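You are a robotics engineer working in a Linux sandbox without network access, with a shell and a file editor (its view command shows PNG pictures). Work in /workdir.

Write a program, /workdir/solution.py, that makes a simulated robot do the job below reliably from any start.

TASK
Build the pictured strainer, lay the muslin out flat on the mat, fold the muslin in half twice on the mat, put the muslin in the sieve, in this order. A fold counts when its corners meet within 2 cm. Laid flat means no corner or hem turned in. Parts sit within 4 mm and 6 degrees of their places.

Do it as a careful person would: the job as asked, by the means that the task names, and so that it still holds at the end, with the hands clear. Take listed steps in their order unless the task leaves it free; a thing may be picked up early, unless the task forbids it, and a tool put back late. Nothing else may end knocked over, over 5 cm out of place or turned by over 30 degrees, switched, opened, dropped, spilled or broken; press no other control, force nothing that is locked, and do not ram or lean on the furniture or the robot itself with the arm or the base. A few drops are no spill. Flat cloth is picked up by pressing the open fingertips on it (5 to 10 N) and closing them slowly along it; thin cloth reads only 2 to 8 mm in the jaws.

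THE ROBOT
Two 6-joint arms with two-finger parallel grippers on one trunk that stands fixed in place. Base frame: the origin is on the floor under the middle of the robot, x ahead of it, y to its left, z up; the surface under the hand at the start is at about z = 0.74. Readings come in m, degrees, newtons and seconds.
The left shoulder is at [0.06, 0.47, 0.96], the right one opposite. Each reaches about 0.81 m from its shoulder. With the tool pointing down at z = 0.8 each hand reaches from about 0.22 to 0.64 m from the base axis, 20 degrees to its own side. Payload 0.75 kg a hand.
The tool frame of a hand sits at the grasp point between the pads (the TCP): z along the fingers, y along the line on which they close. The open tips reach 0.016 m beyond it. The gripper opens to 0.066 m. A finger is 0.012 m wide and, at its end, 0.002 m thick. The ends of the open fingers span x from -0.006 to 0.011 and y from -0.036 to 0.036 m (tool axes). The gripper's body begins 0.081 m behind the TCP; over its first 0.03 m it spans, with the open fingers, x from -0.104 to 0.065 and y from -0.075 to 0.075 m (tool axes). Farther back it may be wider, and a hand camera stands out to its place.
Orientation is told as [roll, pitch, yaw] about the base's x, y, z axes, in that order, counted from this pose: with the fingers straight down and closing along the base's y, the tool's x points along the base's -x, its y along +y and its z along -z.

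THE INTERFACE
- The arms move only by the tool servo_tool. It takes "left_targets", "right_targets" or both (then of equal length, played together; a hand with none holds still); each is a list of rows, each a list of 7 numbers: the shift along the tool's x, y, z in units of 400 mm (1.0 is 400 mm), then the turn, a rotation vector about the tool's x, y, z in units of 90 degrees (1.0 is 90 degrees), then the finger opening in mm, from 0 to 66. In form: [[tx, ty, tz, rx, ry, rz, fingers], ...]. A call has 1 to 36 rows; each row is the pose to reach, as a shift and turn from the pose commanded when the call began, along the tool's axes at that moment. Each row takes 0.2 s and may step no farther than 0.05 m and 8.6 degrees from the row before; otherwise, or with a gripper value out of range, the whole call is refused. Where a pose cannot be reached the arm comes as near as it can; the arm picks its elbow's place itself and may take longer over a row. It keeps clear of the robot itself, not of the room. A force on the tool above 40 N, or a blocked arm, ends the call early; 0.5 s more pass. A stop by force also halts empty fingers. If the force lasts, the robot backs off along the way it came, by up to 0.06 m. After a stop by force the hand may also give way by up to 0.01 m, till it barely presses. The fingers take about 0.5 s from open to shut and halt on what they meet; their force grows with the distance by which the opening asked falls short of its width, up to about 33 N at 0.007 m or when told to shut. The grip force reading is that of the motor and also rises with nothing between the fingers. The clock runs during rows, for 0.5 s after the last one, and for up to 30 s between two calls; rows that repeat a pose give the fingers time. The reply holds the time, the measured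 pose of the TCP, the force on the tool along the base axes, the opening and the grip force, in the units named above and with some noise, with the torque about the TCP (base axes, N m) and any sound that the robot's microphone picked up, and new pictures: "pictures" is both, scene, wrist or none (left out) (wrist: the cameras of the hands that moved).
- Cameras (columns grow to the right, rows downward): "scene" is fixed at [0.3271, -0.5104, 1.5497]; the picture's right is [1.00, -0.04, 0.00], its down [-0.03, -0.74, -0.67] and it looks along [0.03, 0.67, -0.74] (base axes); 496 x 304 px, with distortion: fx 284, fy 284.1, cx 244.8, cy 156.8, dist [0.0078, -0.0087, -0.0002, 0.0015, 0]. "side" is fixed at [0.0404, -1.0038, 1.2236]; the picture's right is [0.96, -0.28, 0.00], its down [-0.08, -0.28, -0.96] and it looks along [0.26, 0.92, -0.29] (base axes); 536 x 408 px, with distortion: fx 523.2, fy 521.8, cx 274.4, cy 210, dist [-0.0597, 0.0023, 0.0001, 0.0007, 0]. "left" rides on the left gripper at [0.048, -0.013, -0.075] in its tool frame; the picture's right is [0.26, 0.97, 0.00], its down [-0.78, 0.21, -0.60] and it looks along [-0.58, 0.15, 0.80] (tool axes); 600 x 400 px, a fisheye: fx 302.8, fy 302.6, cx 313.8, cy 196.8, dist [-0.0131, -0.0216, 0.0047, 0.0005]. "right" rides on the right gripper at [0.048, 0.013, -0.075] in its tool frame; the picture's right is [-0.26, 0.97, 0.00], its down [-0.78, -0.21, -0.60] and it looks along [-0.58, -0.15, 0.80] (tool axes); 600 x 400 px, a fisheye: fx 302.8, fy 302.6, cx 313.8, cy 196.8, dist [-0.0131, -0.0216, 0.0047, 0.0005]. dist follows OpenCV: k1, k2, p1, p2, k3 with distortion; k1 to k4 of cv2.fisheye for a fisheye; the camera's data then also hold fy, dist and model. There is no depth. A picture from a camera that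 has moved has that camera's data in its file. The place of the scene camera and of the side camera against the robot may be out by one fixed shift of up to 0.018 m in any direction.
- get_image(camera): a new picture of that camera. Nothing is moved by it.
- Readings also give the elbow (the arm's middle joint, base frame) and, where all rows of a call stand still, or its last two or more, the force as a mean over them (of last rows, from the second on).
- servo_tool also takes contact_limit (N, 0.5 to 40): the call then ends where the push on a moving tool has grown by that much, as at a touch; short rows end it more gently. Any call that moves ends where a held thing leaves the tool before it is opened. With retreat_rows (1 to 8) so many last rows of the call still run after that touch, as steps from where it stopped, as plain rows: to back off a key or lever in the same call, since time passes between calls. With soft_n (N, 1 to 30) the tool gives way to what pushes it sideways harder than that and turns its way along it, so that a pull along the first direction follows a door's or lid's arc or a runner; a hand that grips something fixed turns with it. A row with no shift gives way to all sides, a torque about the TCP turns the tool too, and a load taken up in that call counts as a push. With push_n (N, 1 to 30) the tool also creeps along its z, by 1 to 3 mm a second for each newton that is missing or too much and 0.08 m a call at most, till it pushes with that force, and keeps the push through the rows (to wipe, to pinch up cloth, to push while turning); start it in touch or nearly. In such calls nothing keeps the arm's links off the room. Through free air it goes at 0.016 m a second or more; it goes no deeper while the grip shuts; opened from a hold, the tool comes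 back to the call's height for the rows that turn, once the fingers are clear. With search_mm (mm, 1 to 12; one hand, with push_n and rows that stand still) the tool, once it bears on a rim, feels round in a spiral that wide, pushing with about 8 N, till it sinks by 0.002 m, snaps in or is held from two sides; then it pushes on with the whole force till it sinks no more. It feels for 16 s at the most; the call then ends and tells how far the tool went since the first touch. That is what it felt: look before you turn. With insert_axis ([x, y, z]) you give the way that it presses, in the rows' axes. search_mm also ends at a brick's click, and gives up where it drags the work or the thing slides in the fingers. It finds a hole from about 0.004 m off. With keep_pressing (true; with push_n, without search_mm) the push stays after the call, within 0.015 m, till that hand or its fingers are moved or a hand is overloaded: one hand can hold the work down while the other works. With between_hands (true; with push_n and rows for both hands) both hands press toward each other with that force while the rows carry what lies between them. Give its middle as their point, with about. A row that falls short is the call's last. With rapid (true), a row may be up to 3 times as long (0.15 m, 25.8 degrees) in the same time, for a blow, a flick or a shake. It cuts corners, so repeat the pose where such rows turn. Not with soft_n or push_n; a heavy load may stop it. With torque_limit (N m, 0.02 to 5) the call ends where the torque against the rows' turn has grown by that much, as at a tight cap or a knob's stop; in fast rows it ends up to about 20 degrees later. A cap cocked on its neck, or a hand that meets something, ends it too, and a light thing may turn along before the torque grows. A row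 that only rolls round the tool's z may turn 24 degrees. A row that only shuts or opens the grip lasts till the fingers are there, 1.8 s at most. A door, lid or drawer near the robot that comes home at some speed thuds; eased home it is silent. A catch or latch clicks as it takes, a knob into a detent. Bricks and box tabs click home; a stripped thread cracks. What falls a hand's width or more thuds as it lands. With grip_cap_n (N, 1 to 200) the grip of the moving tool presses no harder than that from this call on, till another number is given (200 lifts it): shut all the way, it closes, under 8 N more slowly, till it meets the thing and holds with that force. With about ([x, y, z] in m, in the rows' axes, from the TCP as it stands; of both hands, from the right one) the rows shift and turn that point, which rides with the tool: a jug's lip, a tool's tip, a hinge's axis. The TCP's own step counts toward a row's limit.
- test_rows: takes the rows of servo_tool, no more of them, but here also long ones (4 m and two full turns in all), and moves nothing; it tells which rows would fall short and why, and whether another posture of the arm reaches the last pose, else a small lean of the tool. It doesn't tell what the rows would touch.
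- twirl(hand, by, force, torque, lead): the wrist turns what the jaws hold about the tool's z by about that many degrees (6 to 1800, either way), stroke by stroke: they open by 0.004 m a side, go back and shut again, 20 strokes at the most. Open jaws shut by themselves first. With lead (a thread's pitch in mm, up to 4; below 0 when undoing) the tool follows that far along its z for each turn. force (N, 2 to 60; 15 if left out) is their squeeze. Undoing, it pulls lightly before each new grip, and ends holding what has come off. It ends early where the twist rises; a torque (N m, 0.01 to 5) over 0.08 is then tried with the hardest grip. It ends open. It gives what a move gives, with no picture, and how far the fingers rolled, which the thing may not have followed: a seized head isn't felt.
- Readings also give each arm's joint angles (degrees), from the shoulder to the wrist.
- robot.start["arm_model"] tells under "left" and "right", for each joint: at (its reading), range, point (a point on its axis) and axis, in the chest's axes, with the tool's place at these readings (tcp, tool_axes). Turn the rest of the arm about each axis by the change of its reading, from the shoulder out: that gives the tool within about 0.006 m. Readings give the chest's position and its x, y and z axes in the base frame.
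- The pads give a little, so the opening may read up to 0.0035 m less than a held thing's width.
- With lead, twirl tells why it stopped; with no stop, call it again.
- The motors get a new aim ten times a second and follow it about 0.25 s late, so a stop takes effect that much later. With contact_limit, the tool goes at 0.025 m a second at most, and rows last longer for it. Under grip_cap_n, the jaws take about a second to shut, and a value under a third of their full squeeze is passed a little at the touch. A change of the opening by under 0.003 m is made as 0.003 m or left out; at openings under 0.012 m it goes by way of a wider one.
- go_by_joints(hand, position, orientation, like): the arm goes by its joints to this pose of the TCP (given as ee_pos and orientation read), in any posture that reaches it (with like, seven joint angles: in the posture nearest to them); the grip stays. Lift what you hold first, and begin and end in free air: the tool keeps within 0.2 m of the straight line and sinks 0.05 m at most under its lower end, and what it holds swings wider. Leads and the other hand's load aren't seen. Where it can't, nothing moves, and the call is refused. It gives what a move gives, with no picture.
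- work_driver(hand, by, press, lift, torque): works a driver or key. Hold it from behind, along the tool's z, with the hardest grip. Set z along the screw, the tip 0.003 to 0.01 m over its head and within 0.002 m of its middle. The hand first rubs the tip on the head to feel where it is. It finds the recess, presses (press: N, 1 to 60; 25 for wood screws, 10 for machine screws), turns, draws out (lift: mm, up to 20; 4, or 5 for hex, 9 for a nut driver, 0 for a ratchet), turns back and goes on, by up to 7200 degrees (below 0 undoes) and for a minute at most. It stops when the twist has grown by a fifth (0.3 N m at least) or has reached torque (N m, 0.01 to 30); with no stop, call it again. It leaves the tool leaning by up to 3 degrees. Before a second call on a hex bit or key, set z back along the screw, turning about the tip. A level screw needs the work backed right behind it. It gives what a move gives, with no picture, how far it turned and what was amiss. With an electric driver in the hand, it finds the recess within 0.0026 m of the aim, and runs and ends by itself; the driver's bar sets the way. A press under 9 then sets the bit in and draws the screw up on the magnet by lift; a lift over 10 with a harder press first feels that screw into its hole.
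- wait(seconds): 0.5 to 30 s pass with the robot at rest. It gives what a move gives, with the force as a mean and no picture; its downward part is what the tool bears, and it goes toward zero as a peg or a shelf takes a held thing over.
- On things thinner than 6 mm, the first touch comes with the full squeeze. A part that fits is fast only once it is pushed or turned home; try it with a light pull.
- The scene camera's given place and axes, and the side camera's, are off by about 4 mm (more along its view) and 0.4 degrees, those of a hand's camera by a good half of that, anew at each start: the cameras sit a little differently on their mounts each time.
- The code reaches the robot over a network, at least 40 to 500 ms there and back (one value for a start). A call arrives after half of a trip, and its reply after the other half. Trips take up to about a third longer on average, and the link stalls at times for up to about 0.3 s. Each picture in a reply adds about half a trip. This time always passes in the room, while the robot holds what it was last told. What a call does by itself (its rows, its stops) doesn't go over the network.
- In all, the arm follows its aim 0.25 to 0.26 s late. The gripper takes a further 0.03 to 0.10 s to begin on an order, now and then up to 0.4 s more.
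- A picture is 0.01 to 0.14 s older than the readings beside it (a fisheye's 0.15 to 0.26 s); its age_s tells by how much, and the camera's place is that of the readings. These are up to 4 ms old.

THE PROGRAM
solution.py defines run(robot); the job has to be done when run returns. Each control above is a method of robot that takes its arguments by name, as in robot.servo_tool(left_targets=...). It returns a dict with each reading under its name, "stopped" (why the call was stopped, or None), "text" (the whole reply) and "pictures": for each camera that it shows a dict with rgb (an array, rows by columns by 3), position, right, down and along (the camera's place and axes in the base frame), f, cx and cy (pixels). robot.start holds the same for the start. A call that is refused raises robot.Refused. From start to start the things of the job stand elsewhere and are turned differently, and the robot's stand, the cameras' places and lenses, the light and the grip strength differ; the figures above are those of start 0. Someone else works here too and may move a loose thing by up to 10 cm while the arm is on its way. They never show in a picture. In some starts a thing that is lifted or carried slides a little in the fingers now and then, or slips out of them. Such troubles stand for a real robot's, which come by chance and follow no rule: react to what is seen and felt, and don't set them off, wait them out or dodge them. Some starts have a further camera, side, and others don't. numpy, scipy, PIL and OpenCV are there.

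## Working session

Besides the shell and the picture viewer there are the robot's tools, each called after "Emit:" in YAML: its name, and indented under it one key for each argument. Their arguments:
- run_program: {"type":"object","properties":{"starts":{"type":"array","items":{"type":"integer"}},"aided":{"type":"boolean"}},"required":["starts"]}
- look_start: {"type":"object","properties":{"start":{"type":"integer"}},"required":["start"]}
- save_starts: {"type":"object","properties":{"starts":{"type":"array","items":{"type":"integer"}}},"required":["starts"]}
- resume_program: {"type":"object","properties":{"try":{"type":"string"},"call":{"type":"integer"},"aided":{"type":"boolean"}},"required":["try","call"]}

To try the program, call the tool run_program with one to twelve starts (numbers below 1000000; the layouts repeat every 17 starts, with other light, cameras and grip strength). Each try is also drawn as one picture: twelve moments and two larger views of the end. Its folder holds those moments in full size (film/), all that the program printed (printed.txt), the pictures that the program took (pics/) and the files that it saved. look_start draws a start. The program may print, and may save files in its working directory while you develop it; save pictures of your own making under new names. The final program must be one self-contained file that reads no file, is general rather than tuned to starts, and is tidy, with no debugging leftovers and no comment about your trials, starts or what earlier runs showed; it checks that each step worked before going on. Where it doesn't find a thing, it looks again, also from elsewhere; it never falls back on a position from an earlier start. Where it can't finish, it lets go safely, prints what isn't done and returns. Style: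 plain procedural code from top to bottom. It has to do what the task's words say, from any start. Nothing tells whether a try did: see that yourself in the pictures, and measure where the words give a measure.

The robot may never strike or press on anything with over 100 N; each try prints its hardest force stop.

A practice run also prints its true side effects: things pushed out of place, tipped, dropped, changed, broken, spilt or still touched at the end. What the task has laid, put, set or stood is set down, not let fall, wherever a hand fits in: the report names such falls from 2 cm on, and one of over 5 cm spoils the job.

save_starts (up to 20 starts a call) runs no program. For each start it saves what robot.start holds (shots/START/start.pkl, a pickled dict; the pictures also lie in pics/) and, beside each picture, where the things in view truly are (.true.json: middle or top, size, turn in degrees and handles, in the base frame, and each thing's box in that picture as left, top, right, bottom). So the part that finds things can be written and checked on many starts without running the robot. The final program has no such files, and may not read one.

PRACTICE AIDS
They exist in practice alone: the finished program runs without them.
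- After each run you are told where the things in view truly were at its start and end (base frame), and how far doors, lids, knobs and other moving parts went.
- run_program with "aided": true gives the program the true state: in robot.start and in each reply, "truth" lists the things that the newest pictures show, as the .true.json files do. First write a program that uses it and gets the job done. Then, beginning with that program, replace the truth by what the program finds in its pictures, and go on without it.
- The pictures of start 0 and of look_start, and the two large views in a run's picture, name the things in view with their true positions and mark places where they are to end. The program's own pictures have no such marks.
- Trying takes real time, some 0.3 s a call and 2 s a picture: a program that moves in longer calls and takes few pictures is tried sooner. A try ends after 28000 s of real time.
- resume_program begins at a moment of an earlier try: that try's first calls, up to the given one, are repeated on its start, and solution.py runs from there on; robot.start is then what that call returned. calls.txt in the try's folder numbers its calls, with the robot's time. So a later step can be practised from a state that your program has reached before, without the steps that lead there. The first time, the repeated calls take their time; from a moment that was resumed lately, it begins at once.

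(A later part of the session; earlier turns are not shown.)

```bash
cd /workdir && ls && wc -l src/*.py && cat mk && cat src/10_geom.py src/20_arm.py
```

```text
a1.py
an.py
c1.py
c2.py
cal1.py
cal2.py
col.py
dev.py
devc.py
f1.py
fake.py
fake2.py
fr.py
k1.py
k2.py
lock
m1.pkl
m1.py
m2.py
m3.py
mk
mm.py
mm2.py
mont.py
pics
q1.py
q2.py
q3.py
q4.py
q5.py
q6.py
rp.py
runs
s1.py
s2.py
s3.py
s4.py
s5.py
s6.py
s7.py
shots
solution.py
src
src_015
src_023
src_026
start0
t1.py
t10.py
t2.py
t3.py
t4.py
t5.py
t6.py
t7.py
t8.py
t9.py
t9lib.py
v
z1.py
z2.py
z3.py
   94 src/10_geom.py
  262 src/20_arm.py
  175 src/30_vision.py
  101 src/35_filter.py
  165 src/40_space.py
   51 src/45_map.py
  126 src/50_things.py
  116 src/52_find.py
  263 src/55_build.py
  150 src/60_cloth.py
  156 src/63_pinch.py
  197 src/65_handle.py
  135 src/70_fold.py
 1991 total
#!/bin/bash
cat src/[1-8]*.py devc.py "$@" dev.py > solution.py && python3 -c "import ast;ast.parse(open('solution.py').read())"
import cv2
import numpy as np

TABLE, TABLE_EDGE = 0.74, 0.222
HANDS = ("left", "right")
SIDES = {"left": 1.0, "right": -1.0}
DOWN = np.diag([-1.0, 1.0, -1.0])
UP = np.array([0.0, 0.0, 1.0])


class GiveUp(Exception):
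    """A step cannot be finished."""


# ---------------------------------------------------------------- poses

def rot(vector):
    return cv2.Rodrigues(np.asarray(vector, float))[0]


def rotvec(R):
    skew = np.array([R[2, 1] - R[1, 2], R[0, 2] - R[2, 0], R[1, 0] - R[0, 1]]) / 2
    sine, cosine = np.linalg.norm(skew), (np.trace(R) - 1) / 2
    if cosine < -0.99:
        return cv2.Rodrigues(np.ascontiguousarray(R))[0].ravel()
    return skew * np.arctan2(sine, cosine) / max(sine, 1e-15)


def pose(R=np.eye(3), p=(0, 0, 0)):
    T = np.eye(4)
    T[:3, :3], T[:3, 3] = R, p
    return T


def inv(T):
    return pose(T[:3, :3].T, -T[:3, :3].T @ T[:3, 3])


def apply(T, points):
    return np.asarray(points, float) @ T[:3, :3].T + T[:3, 3]


def from6(v):
    return pose(rot(v[3:]), v[:3])


def to6(T):
    return np.r_[T[:3, 3], rotvec(T[:3, :3])]


def upright(x, y, z, yaw=0.0):
    return pose(rot(UP * yaw), (x, y, z))


def shifted(T, shift):
    return pose(T[:3, :3], T[:3, 3] + shift)


def raised(T, height):
    return shifted(T, UP * height)


def yaw_of(T):
    return np.arctan2(T[1, 0], T[0, 0])


def wrap(angle, period=2 * np.pi):
    return (angle + period / 2) % period - period / 2


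def unit(v):
    return v / (np.linalg.norm(v, axis=-1, keepdims=True) + 1e-12)


def heading(angle):
    return np.array([np.cos(angle), np.sin(angle), 0.0])


def bearing(v):
    return np.arctan2(v[1], v[0])


def tool_axes(yaw=0.0, pitch=0.0, roll=0.0):
    return rot(UP * yaw) @ rot([0, pitch, 0]) @ rot([roll, 0, 0]) @ DOWN


def between(A, B, share):
    turn = rotvec(A[:3, :3].T @ B[:3, :3])
    return pose(A[:3, :3] @ rot(turn * share), A[:3, 3] + (B[:3, 3] - A[:3, 3]) * share)


def spread(*sigmas):
    return np.diag(np.concatenate([np.atleast_1d(s) for s in sigmas]) ** 2.0)


# ---------------------------------------------------------------- arms

JOINTS = [0, 1, 3, 4, 5, 6]
OPEN = 66.0
STIFFNESS = np.degrees([4.2, 4.2, 3.8, 2.2, 2.2, 2.2])


def chain(arm, q):
    """The tool's pose at the joint angles q, and its Jacobian."""
    T, points, axes = np.eye(4), [], []
    for axis, point, turn in zip(arm["axes"], arm["points"], q - arm["at"]):
        points.append(apply(T, point))
        axes.append(T[:3, :3] @ axis)
        R = rot(axis * turn)
        T = T @ pose(R, point - R @ point)
    T = T @ arm["tool"]
    return T, np.c_[np.cross(axes, T[:3, 3] - np.array(points)), axes].T


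def solve_joints(arm, T, q):
    """Joint angles near q that put the tool at T, or None."""
    for _ in range(40):
        now, J = chain(arm, q)
        miss = np.r_[T[:3, 3] - now[:3, 3], rotvec(T[:3, :3] @ now[:3, :3].T)]
        if np.abs(miss).max() < 2e-6:
            return q
        step = np.linalg.solve(J.T @ J + 1e-7 * np.eye(6), J.T @ miss)
        q = q + step * min(1.0, 0.3 / np.abs(step).max())
        q[2] = max(q[2], np.radians(13.0))
    return None


def fresh_joints(arm, T):
    """Joint angles for T with the elbow up and the wrist bent down, or None."""
    side = SIDES[arm["hand"]]
    way = bearing(apply(T, [0, 0, -0.2]) - arm["points"][1])
    roll = wrap(np.arctan2(-T[0, 1], T[1, 1]) - way)
    return solve_joints(arm, T, np.array([-side * way, 0.3, 1.3, 0.0, 1.3, side * roll]))


def reachable(arm, T):
    q = fresh_joints(arm, T)
    return (q is not None and q[2] > np.radians(30.0) and q[4] > np.radians(15.0)
            and bool(np.all((q > arm["range"][:, 0] + 0.1) & (q < arm["range"][:, 1] - 0.1))))


def within_reach(arm, T):
    """T, drawn toward the shoulder if the arm is too short for it."""
    span = apply(T, [0, 0, -0.2]) - arm["points"][1]
    return shifted(T, -unit(span) * max(np.linalg.norm(span) - 0.598, 0.0))


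def new_arm(start, hand):
    model, chest = start["arm_model"][hand], np.array(start["chest position"])
    axes = rot(rotvec(np.array(model["tool_axes"]).T @ DOWN)) @ DOWN
    return {"hand": hand, "at": np.radians(model["at"])[JOINTS], "range": np.radians(model["range"])[JOINTS],
            "axes": unit(np.array(model["axis"])[JOINTS]), "points": np.array(model["point"])[JOINTS] + chest,
            "tool": pose(axes, np.array(model["tcp"]) + chest),
            "trim": np.zeros((2, 6)), "load": 0.0, "grip": OPEN, "lost_aim": True}


def take_readings(w, reply):
    w["reply"] = reply
    for hand in HANDS:
        arm = w[hand]
        roll, pitch, yaw = np.radians(reply[hand + "_orientation"])
        arm["read"] = pose(tool_axes(yaw, pitch, roll), reply[hand + "_ee_pos"])
        coarse = np.radians(reply[hand + "_joint angles"])[JOINTS]
        fine = solve_joints(arm, arm["read"], coarse)
        arm["q"] = fine if fine is not None and np.abs(fine - coarse).max() < 0.02 else coarse
        arm["opening"] = reply[hand + "_opening"]
        arm["force"] = np.array(reply.get(hand + "_mean force", reply[hand + "_wrist_force"]))


def arm_errors(w, hand, state=None):
    """What the filter holds of an arm: its joints' errors, its camera mount's error, and its height error."""
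    own = (w["state"] if state is None else state)[13 * HANDS.index(hand):]
    return own[:6], own[6:12], own[12]


def tool(w, hand, q=None, state=None):
    """Where the tool truly is at these joint readings."""
    joints, _, height = arm_errors(w, hand, state)
    return raised(chain(w[hand], (w[hand]["q"] if q is None else q) + joints)[0], height)


def readings_for(w, hand, T, near):
    """The joint readings at which the tool truly is at T."""
    joints, _, height = arm_errors(w, hand)
    q = solve_joints(w[hand], within_reach(w[hand], raised(T, -height)), near + joints)
    if q is None:
        raise GiveUp("the %s arm cannot reach %s" % (hand, np.round(T[:3, 3], 2)))
    return q - joints


def reset_aim(w, hand):
    """Stay in place by an absolute command, after which the arm's aim is known again."""
    arm = w[hand]
    q = arm["q"] - softness(arm, arm["q"])[0]
    aim = chain(arm, q)[0]
    R = aim[:3, :3] @ DOWN
    angles = np.degrees([np.arctan2(R[2, 1], R[2, 2]), -np.arcsin(R[2, 0]), np.arctan2(R[1, 0], R[0, 0])])
    try:
        take_readings(w, w["robot"].go_by_joints(hand=hand, position=aim[:3, 3].tolist(), orientation=angles.tolist(),
                                                 like=np.insert(np.degrees(q), 2, 0.0).tolist()))
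    except w["robot"].Refused:
        return
    arm["aim"], arm["lost_aim"] = aim, False


def regain_aims(w, hands):
    for hand in hands:
        if w[hand]["lost_aim"]:
            reset_aim(w, hand)


def play(w, aims, grips, **options):
    """Send each hand's list of aims and openings; tell whether they all ran."""
    count = len(next(iter(aims.values())))
    for first in range(0, count, 36):
        rows = {}
        for hand in aims:
            steps = [to6(inv(w[hand]["aim"]) @ T) for T in aims[hand][first:first + 36]]
            rows[hand + "_targets"] = [[*map(float, v[:3] / 0.4), *map(float, v[3:] / (np.pi / 2)), float(g)]
                                       for v, g in zip(steps, grips[hand][first:])]
        shown = options.get("pictures", "none") if first + 36 >= count else "none"
        reply = w["robot"].servo_tool(**rows, **{**options, "pictures": shown})
        take_readings(w, reply)
        for hand in aims:
            arm = w[hand]
            arm["aim"], arm["grip"] = aims[hand][:first + 36][-1], grips[hand][:first + 36][-1]
            if reply["stopped"] or "push_n" in options or hand + " hand out of reach" in reply["text"]:
                arm["aim"], arm["lost_aim"] = arm["read"], True
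            if reply["stopped"]:
                arm["grip"] = grips[hand][0]
        if reply["stopped"]:
            return False
    return True


def split_turn(arm, T):
    """A tool's lean as a rotation vector, and its yaw counted from the way that the arm reaches out."""
    lean = unit(np.cross(-UP, T[:3, 2])) * np.arccos(np.clip(-T[2, 2], -1, 1))
    R, way = rot(-lean) @ T[:3, :3], bearing(apply(T, [0, 0, -0.2]) - arm["points"][1])
    return np.r_[lean[:2], way + wrap(np.arctan2(-R[0, 1], R[1, 1]) - way)]


def turn_between(arm, A, B):
    return np.linalg.norm(split_turn(arm, B) - split_turn(arm, A))


def swung(arm, A, B, share):
    """A pose on the way from A to B, turning the way round that the wrist allows."""
    turn = split_turn(arm, A) * (1 - share) + split_turn(arm, B) * share
    return pose(rot([turn[0], turn[1], 0.0]) @ tool_axes(turn[2]), A[:3, 3] + (B[:3, 3] - A[:3, 3]) * share)


def lay_path(w, starts, goals, step):
    """Cut the straight lines through each hand's goals into rows, the same number for all hands."""
    paths = {hand: [starts[hand]] for hand in goals}
    for leg in range(len(next(iter(goals.values())))):
        ends = {hand: (paths[hand][-1], goals[hand][leg]) for hand in goals}
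        count = max(max(np.linalg.norm(B[:3, 3] - A[:3, 3]) / step, turn_between(w[hand], A, B) / min(0.125, step * 6))
                    for hand, (A, B) in ends.items())
        count = max(int(np.ceil(count)), 1)
        for hand, (A, B) in ends.items():
            paths[hand] += [swung(w[hand], A, B, k / count) for k in range(1, count + 1)]
    for path in paths.values():
        path.insert(-1, between(path[-2], path[-1], 0.7))
    return paths


def softness(arm, q):
    """How far each joint sags under gravity, and how far it trails its aim because of friction."""
    shoulder, elbow, wrist = -chain(arm, q)[1][2, [1, 2, 4]]
    torque = 19.1 * shoulder - 7.6 * elbow - 7.2 * wrist + arm["load"] * shoulder
    sag = np.array([0.0, 0.1 + 0.19 * torque, 0.25, 0.0, 0.05, 0.0])
    drag = np.array([0.12, 0.48 + 0.096 * abs(torque), 0.46, 0.08, 0.26, 0.11])
    return np.radians(sag), np.radians(drag)


def lead_friction(w, hand, path, force):
    """Aims that make the joints follow the path in spite of their friction, and the ways they turn last."""
    arm = w[hand]
    q, slack, way, angles, ways = arm["q"], arm["q"], np.zeros(6), [], []
    for T in path:
        q = readings_for(w, hand, T, q)
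        moving = np.abs(q - slack) > 0.001
        way = np.where(moving, np.sign(q - slack), way)
        slack = np.where(moving, q - way * 0.001, slack)
        angles.append(q)
        ways.append(way)
    ways[0] = ways[1]
    aims = []
    for q, turning in zip(angles + [angles[-1]] * 2, ways + [way, 0 * way]):
        sag, drag = softness(arm, q)
        trim = arm["trim"].mean(0) + turning * (arm["trim"][1] - arm["trim"][0]) / 2
        push = force @ chain(arm, q)[1][:3] / STIFFNESS
        aims.append(chain(arm, q - sag + turning * drag + trim + push)[0])
    return aims, angles[-1], way


def pressing_aim(arm, q, force):
    """The aim that makes the tool, when it rests on something at the joint readings q, bear down with this force."""
    sag, drag = softness(arm, q)
    torques = -force * chain(arm, q)[1][2]
    return chain(arm, q - sag + torques / STIFFNESS + 0.5 * drag * (np.arange(6) == 1))[0]


def within_row_limits(w, aims):
    """Put in extra rows wherever a step is too long for one."""
    out = {hand: [w[hand]["aim"]] for hand in aims}
    for row in range(len(next(iter(aims.values())))):
        sizes = [to6(inv(out[hand][-1]) @ aims[hand][row]) for hand in aims]
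        count = 1 + int(max(max(np.linalg.norm(v[:3]) / 0.048, np.linalg.norm(v[3:]) / 0.145) for v in sizes))
        for hand in aims:
            last = out[hand][-1]
            out[hand] += [between(last, aims[hand][row], k / count) for k in range(1, count + 1)]
    return {hand: rows[1:] for hand, rows in out.items()}


def move_hands(w, goals, step=0.035, grip=None, learn=False, forces=None, **options):
    """Move the tools along straight lines through their goals; tell whether the move ran to its end.

    `grip` is one opening, or each hand's openings in the last rows; `forces` is what each hand exerts on the way."""
    paths = lay_path(w, {hand: tool(w, hand) for hand in goals}, goals, step)
    plans = {hand: lead_friction(w, hand, paths[hand], forces[hand] if forces else np.zeros(3)) for hand in goals}
    aims = within_row_limits(w, {hand: plans[hand][0] for hand in goals})
    lasts = grip if isinstance(grip, dict) else {hand: [w[hand]["grip"] if grip is None else grip] for hand in goals}
    grips = {hand: ([lasts[hand][0]] * len(aims[hand]) + lasts[hand])[-len(aims[hand]):] for hand in goals}
    done = play(w, aims, grips, **options)
    for hand, (_, wanted, way) in plans.items():
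        arm = w[hand]
        if done and learn and not arm["lost_aim"]:
            limit = 0.6 * softness(arm, wanted)[1] + 0.001
            arm["trim"] = np.clip(arm["trim"] + 0.5 * (wanted - arm["q"]) * np.array([way < 0, way > 0]), -limit, limit)
    return done


def move(w, hand, *goals, **options):
    return move_hands(w, {hand: list(goals)}, **options)


def miss_of(w, hand, goal, point=(0, 0, 0)):
    """How far a point that rides with the tool is from its goal."""
    return apply(tool(w, hand), point) - apply(goal, point)


def settle(w, hand, goal, tolerance=0.001, point=(0, 0, 0), tries=4, **options):
    """Creep to the goal in free air until the readings agree with it."""
    for _ in range(tries):
        miss = miss_of(w, hand, goal, point)
        if np.linalg.norm(miss * [1, 1, 0.5]) < tolerance:
            return True
        move(w, hand, goal, step=0.008, learn=True, **options)
    return False


def set_grips(w, hands, opening, **options):
    """Change the opening while the arms stand still."""
    return play(w, {hand: [w[hand]["aim"]] * 2 for hand in hands}, dict.fromkeys(hands, [opening] * 2), **options)
```

```bash
cd /workdir && cat src/30_vision.py src/35_filter.py
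```

```text
# ---------------------------------------------------------------- cameras

FINGER = np.array([[0.009, 0, 0.014], [0.009, 0.002, 0.014], [-0.004, 0, 0.016], [-0.004, 0.002, 0.016],
                   [0.021, 0.022, -0.041], [0.019, 0, -0.041], [-0.014, 0, -0.058], [-0.012, 0, -0.068],
                   [-0.012, 0.022, -0.068], [0.02, 0.022, -0.068]])
KNUCKLE = np.array([[0.0155 + 0.014 * np.cos(a), y, -0.055 + 0.014 * np.sin(a)]
                    for a in np.arange(12) * np.pi / 6 for y in (0, 0.024)]
                   + [[x, y, -0.072] for x in (-0.01, 0.026) for y in (0, 0.03)])


def project(view, points):
    """Pixels of points given in the frame of a fisheye camera."""
    radius = np.hypot(points[..., 0], points[..., 1]) + 1e-12
    angle, k = np.minimum(np.arctan2(radius, points[..., 2]), 1.5), view["dist"]
    square = angle * angle
    scale = angle * (1 + square * (k[0] + square * (k[1] + square * (k[2] + square * k[3])))) / radius
    return np.stack([view["f"] * scale * points[..., 0] + view["cx"],
                     view["fy"] * scale * points[..., 1] + view["cy"]], -1)


def pixels(view, points):
    """Pixels of points given in the base frame."""
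    return project(view, apply(inv(view["camera"]), points))


def sight_lines(view, uv):
    """Directions, in the base frame, in which pixels look."""
    x, y = (uv[..., 0] - view["cx"]) / view["f"], (uv[..., 1] - view["cy"]) / view["fy"]
    radius, k = np.hypot(x, y) + 1e-12, view["dist"]
    angle = radius
    for _ in range(6):
        angle = radius / (1 + k[0] * angle ** 2 + k[1] * angle ** 4 + k[2] * angle ** 6 + k[3] * angle ** 8)
    local = np.stack([np.sin(angle) * x / radius, np.sin(angle) * y / radius, np.cos(angle)], -1)
    return local @ view["camera"][:3, :3].T


def sample(image, uv, how=cv2.INTER_LINEAR):
    uv = uv.astype(np.float32)
    return cv2.remap(image, uv[..., 0], uv[..., 1], how)


def disc(radius):
    return cv2.getStructuringElement(cv2.MORPH_ELLIPSE, (2 * radius + 1, 2 * radius + 1))


def hide(view, points, margin=3):
    """Mark the convex body with these corners (camera frame) as blocking the view."""
    i, j = np.triu_indices(len(points), 1)
    dense = np.vstack([points[i] + (points[j] - points[i]) * share for share in np.linspace(0, 1, 7)])
    dense = dense[dense[:, 2] > 0.1 * np.linalg.norm(dense, axis=1)]
    if len(dense) > 2:
        blocked = np.zeros_like(view["free"])
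        cv2.fillConvexPoly(blocked, cv2.convexHull(project(view, dense).astype(np.int32)), 1)
        view["free"][cv2.dilate(blocked, disc(margin)) > 0] = 0


def mount(w, hand, state=None):
    """The pose of a hand's camera in its tool frame."""
    return w[hand]["mount"] @ from6(arm_errors(w, hand, state)[1])


def camera_pose(w, view, state=None):
    return tool(w, view["hand"], view["q"], state) @ mount(w, view["hand"], state)


def make_view(w, hand, picture):
    """A hand camera's picture with its pose and the mask of what the fingers leave free."""
    view = dict(picture, hand=hand, q=w[hand]["q"], opening=w[hand]["opening"])
    view["smooth"] = cv2.GaussianBlur(picture["rgb"].astype(np.float32), (0, 0), 0.7)
    rows, columns = np.indices(picture["rgb"].shape[:2])
    view["free"] = (np.hypot(columns - view["cx"], rows - view["cy"]) < view["f"]).astype(np.uint8)
    other = HANDS[1 - HANDS.index(hand)]
    view["camera"], view["other arm"] = camera_pose(w, view), arm_balls(w, other, tool(w, other))
    for side in (-1, 1):
        for body in (FINGER, KNUCKLE):
            hide(view, apply(inv(mount(w, hand)), (body + [0, view["opening"] / 2, 0]) * [1, side, 1]), 5)
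    return view


def look(w, hand):
    return make_view(w, hand, w["robot"].get_image(camera=hand)["pictures"][hand])


# ---------------------------------------------------------------- outlines
# An outline is an array of rows: a point, the tangent there (counter-clockwise round the thing,
# as the camera sees it), and the way in which the colour changes outward (zero for any way).

ANY, BRIGHTER = np.zeros(3), np.ones(3) / 3 ** 0.5
BLUER = np.array([-1.0, 0.0, 1.0]) / 2 ** 0.5
GREENER = np.array([-1.0, 2.0, -1.0]) / 6 ** 0.5


def line(a, b, colour, step=0.005):
    a, b = np.asarray(a, float), np.asarray(b, float)
    count = max(int(np.linalg.norm(b - a) / step), 2)
    share = (np.arange(count)[:, None] + 0.5) / count
    return np.c_[a + share * (b - a), np.tile(unit(b - a), (count, 1)), np.tile(colour, (count, 1))]


def circle(middle, radius, colour, count=24):
    angle = (np.arange(count) + 0.5) * 2 * np.pi / count
    out = np.c_[np.cos(angle), np.sin(angle), np.zeros(count)]
    return np.c_[np.asarray(middle) + radius * out, np.cross(UP, out), np.tile(colour, (count, 1))]


def facing(outline, eye):
    """Which points of a level outline have their outer side turned to the eye."""
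    return (np.cross(outline[:, 3:6], UP) * (eye - outline[:, :3])).sum(1) > 0


def rectangle(half_x, half_y, z, colour, step=0.005):
    corners = np.array([[half_x, half_y, z], [-half_x, half_y, z], [-half_x, -half_y, z], [half_x, -half_y, z]])
    return np.vstack([line(corners[k - 1], corners[k], colour, step) for k in range(4)])


def silhouette(top, height, eye):
    """The outline of an upright solid with this top edge: its foot on the near side, its top on the far."""
    outline = top.copy()
    outline[facing(top, eye), 2] -= height
    return outline


def flanks(radius, low, high, eye, colour, step=0.003):
    """The two straight edges of an upright cylinder's outline."""
    spread_angle = np.arccos(min(radius / np.hypot(eye[0], eye[1]), 1.0))
    right, left = (radius * heading(bearing(eye) + side * spread_angle) for side in (1, -1))
    return np.vstack([line(right + UP * low, right + UP * high, colour, step),
                      line(left + UP * high, left + UP * low, colour, step)])


def find_edges(view, T, outline, reach):
    """Look for each outline point's edge up to `reach` pixels across it; T puts the outline in the camera frame."""
    points = apply(T, outline[:, :3])
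    uv = project(view, points)
    along = unit(project(view, points + 1e-4 * outline[:, 3:6] @ T[:3, :3].T) - uv)
    out = along[:, ::-1] * [-1, 1]
    offsets = np.arange(-reach - 1, reach + 1.1, 0.5)
    grid = uv[:, None] + offsets[None, :, None] * out[:, None]
    profile = sum(sample(view["smooth"], grid + k * along[:, None], cv2.INTER_CUBIC) for k in (-1, 0, 1)) / 3
    free = sample(view["free"], grid, cv2.INTER_NEAREST) > 0
    change = profile[:, 2:] - profile[:, :-2]
    strength = np.where(outline[:, 6:].any(1)[:, None], (change * outline[:, None, 6:]).sum(2),
                        np.linalg.norm(change, axis=2))
    before, here, after = strength[:, :-2], strength[:, 1:-1], strength[:, 2:]
    offsets = offsets[2:-2]
    peaks = (here > before) & (here >= after) & (here > 3.0) & free[:, :-4] & free[:, 4:]
    score = np.sqrt(np.abs(here)) * peaks * np.exp(-0.5 * (offsets / reach) ** 2)
    best = np.arange(len(uv)), score.argmax(1)
    offset = offsets[best[1]] + 0.25 * (before - after)[best] / np.minimum((before - 2 * here + after)[best], -1e-6)
    seen = free[:, free.shape[1] // 2] & (points[:, 2] > 0)
    return uv + offset[:, None] * out, out, seen & (score[best] > 0), seen


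def fit_outline(view, guess, shape, doubt, reaches):
    """Fit a thing's pose in the camera frame to the picture's edges, given a guess and its covariance."""
    T, prior = guess, np.linalg.inv(doubt)
    information, error, seen = np.zeros((6, 6)), np.zeros(0), np.zeros(0)
    for reach in reaches:
        outline = shape(inv(T)[:3, 3])
        edge, out, found, seen = find_edges(view, T, outline, reach)

        def errors(trial):
            return ((project(view, apply(trial, outline[found, :3])) - edge[found]) * out[found]).sum(1)

        for _ in range(3):
            error = errors(T)
            J = np.stack([(errors(T @ from6(d * 1e-6)) - error) / 1e-6 for d in np.eye(6)], 1)
            weight = 1 / (1 + (error / (0.25 * reach)) ** 2) / (0.35 * reach) ** 2
            information = J.T @ (J * weight[:, None])
            T = T @ from6(-np.linalg.solve(information + prior, J.T @ (weight * error) + prior @ to6(inv(guess) @ T)))
        error = errors(T)
    hits = int((np.abs(error) < 0.8).sum())
    return {"pose": T, "information": information, "hits": hits, "share": hits / max(seen.sum(), 1)}


# ---------------------------------------------------------------- calibration
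# One Kalman filter holds, for each arm, its six joint errors, the error of its camera's mount
# and that of its height over the table, and for each thing that stands upright its place (x, y, z of its top) and its turn.

ARM_DOUBT = np.r_[np.radians([0.8, 0.8, 0.8, 2.0, 2.0, 2.0]), [0.003] * 3, np.radians([0.3] * 3), 0.008]
JITTER = spread([0.0004] * 3, np.radians([0.1] * 3))


def new_world(robot):
    start = robot.start
    w = {"robot": robot, "state": np.zeros(26), "doubt": spread(ARM_DOUBT, ARM_DOUBT), "slots": {}, "blocks": {}}
    for hand in HANDS:
        w[hand] = new_arm(start, hand)
    take_readings(w, start)
    for hand in HANDS:
        picture = start["pictures"][hand]
        left, _, right = np.linalg.svd(np.c_[picture["right"], picture["down"], picture["along"]])
        w[hand]["mount"] = inv(w[hand]["read"]) @ pose(left @ right, picture["position"])
        w[hand]["aim"] = w[hand]["read"]
    return w


def place_of(w, name, state=None):
    first = w["slots"][name]
    return upright(*(w["state"] if state is None else state)[first:first + 4])


def assume(w, name, T, across=0.015, height=0.0004, turn=0.1):
    """Start afresh with a thing at about this pose."""
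    if name not in w["slots"]:
        w["slots"][name] = len(w["state"])
        w["state"], w["doubt"] = np.pad(w["state"], (0, 4)), np.pad(w["doubt"], (0, 4))
    own = slice(w["slots"][name], w["slots"][name] + 4)
    w["state"][own] = [*T[:3, 3], yaw_of(T)]
    w["doubt"][own, :] = w["doubt"][:, own] = 0
    w["doubt"][own, own] = spread([across, across, height, turn])


def loosen(w, name, across, turn, height=0.0):
    """Allow for a thing having been nudged."""
    own = slice(w["slots"][name], w["slots"][name] + 4)
    w["doubt"][own, own] += spread([across, across, height, turn])


def linearise(w, view, predict, state):
    """A predicted pose in the camera frame, how it changes with the state, and its scatter from picture to picture."""
    T = predict(state)
    J = np.zeros((6, len(state)))
    first = 13 * HANDS.index(view["hand"])
    for k in [*range(first, first + 13), *range(26, len(state))]:
        nudged = state.copy()
        nudged[k] += 1e-6
        J[:, k] = to6(inv(T) @ predict(nudged)) / 1e-6
    in_tool = mount(w, view["hand"], state) @ T
    wrist = pose(p=(0, 0, -0.1))
    G = np.stack([to6(inv(in_tool) @ wrist @ from6(d * 1e-6) @ inv(wrist) @ in_tool) / 1e-6 for d in np.eye(6)], 1)
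    return T, J, G @ JITTER @ G.T


def reaches_for(view, T, doubt, shape):
    """Search widths in pixels, from what the doubt allows down to a fine one."""
    points = shape(inv(T)[:3, 3])[::7, :3]
    root = np.linalg.cholesky(doubt + 1e-14 * np.eye(6))
    shifts = [project(view, apply(T @ from6(column), points)) - project(view, apply(T, points)) for column in root.T]
    width = 2.5 * np.median(np.sqrt(sum((shift ** 2).sum(1) for shift in shifts)))
    return [reach for reach in (18, 12, 8, 5) if reach < 1.5 * width] + [4, 3, 2, 2]


def absorb(w, view, predict, fit):
    """Update the filter with a fitted pose, unless it is too far from what was expected."""
    state = w["state"].copy()
    for _ in range(3):
        T, J, scatter = linearise(w, view, predict, state)
        weight = fit["information"] @ np.linalg.inv(np.eye(6) + scatter @ fit["information"])
        weight = weight @ np.linalg.inv(np.eye(6) + J @ w["doubt"] @ J.T @ weight)
        surprise = to6(inv(T) @ fit["pose"]) + J @ (state - w["state"])
        gain = w["doubt"] @ J.T @ weight
        state = w["state"] + gain @ surprise
    fit["surprise"] = float(surprise @ weight @ surprise)
    if fit["surprise"] > 45:
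        return False
    doubt = w["doubt"] - gain @ J @ w["doubt"]
    w["state"], w["doubt"] = state, (doubt + doubt.T) / 2
    view["camera"] = camera_pose(w, view)
    return True


def observe(w, view, name, shape, seen_at=None, share=0.62, hits=25):
    """Fit an upright thing where it is expected in the view, or roughly seen, and learn from it; give the fit if it was there."""
    def predict(state):
        return inv(camera_pose(w, view, state)) @ place_of(w, name, state)

    guess, J, scatter = linearise(w, view, predict, w["state"])
    doubt = J @ w["doubt"] @ J.T + scatter
    guess = guess if seen_at is None else inv(view["camera"]) @ seen_at
    fit = fit_outline(view, guess, shape, doubt, reaches_for(view, guess, doubt, shape))
    good = fit["share"] >= share and fit["hits"] >= hits and absorb(w, view, predict, fit)
    w["last_fit"] = fit  # DEV
    if not w.get("quiet"): print("observe", name, view["hand"], good, fit["hits"], round(fit["share"], 2), round(fit.get("surprise", -1), 1), w["state"][w["slots"][name]:][:4])  # DEV
    return fit if good else None
```

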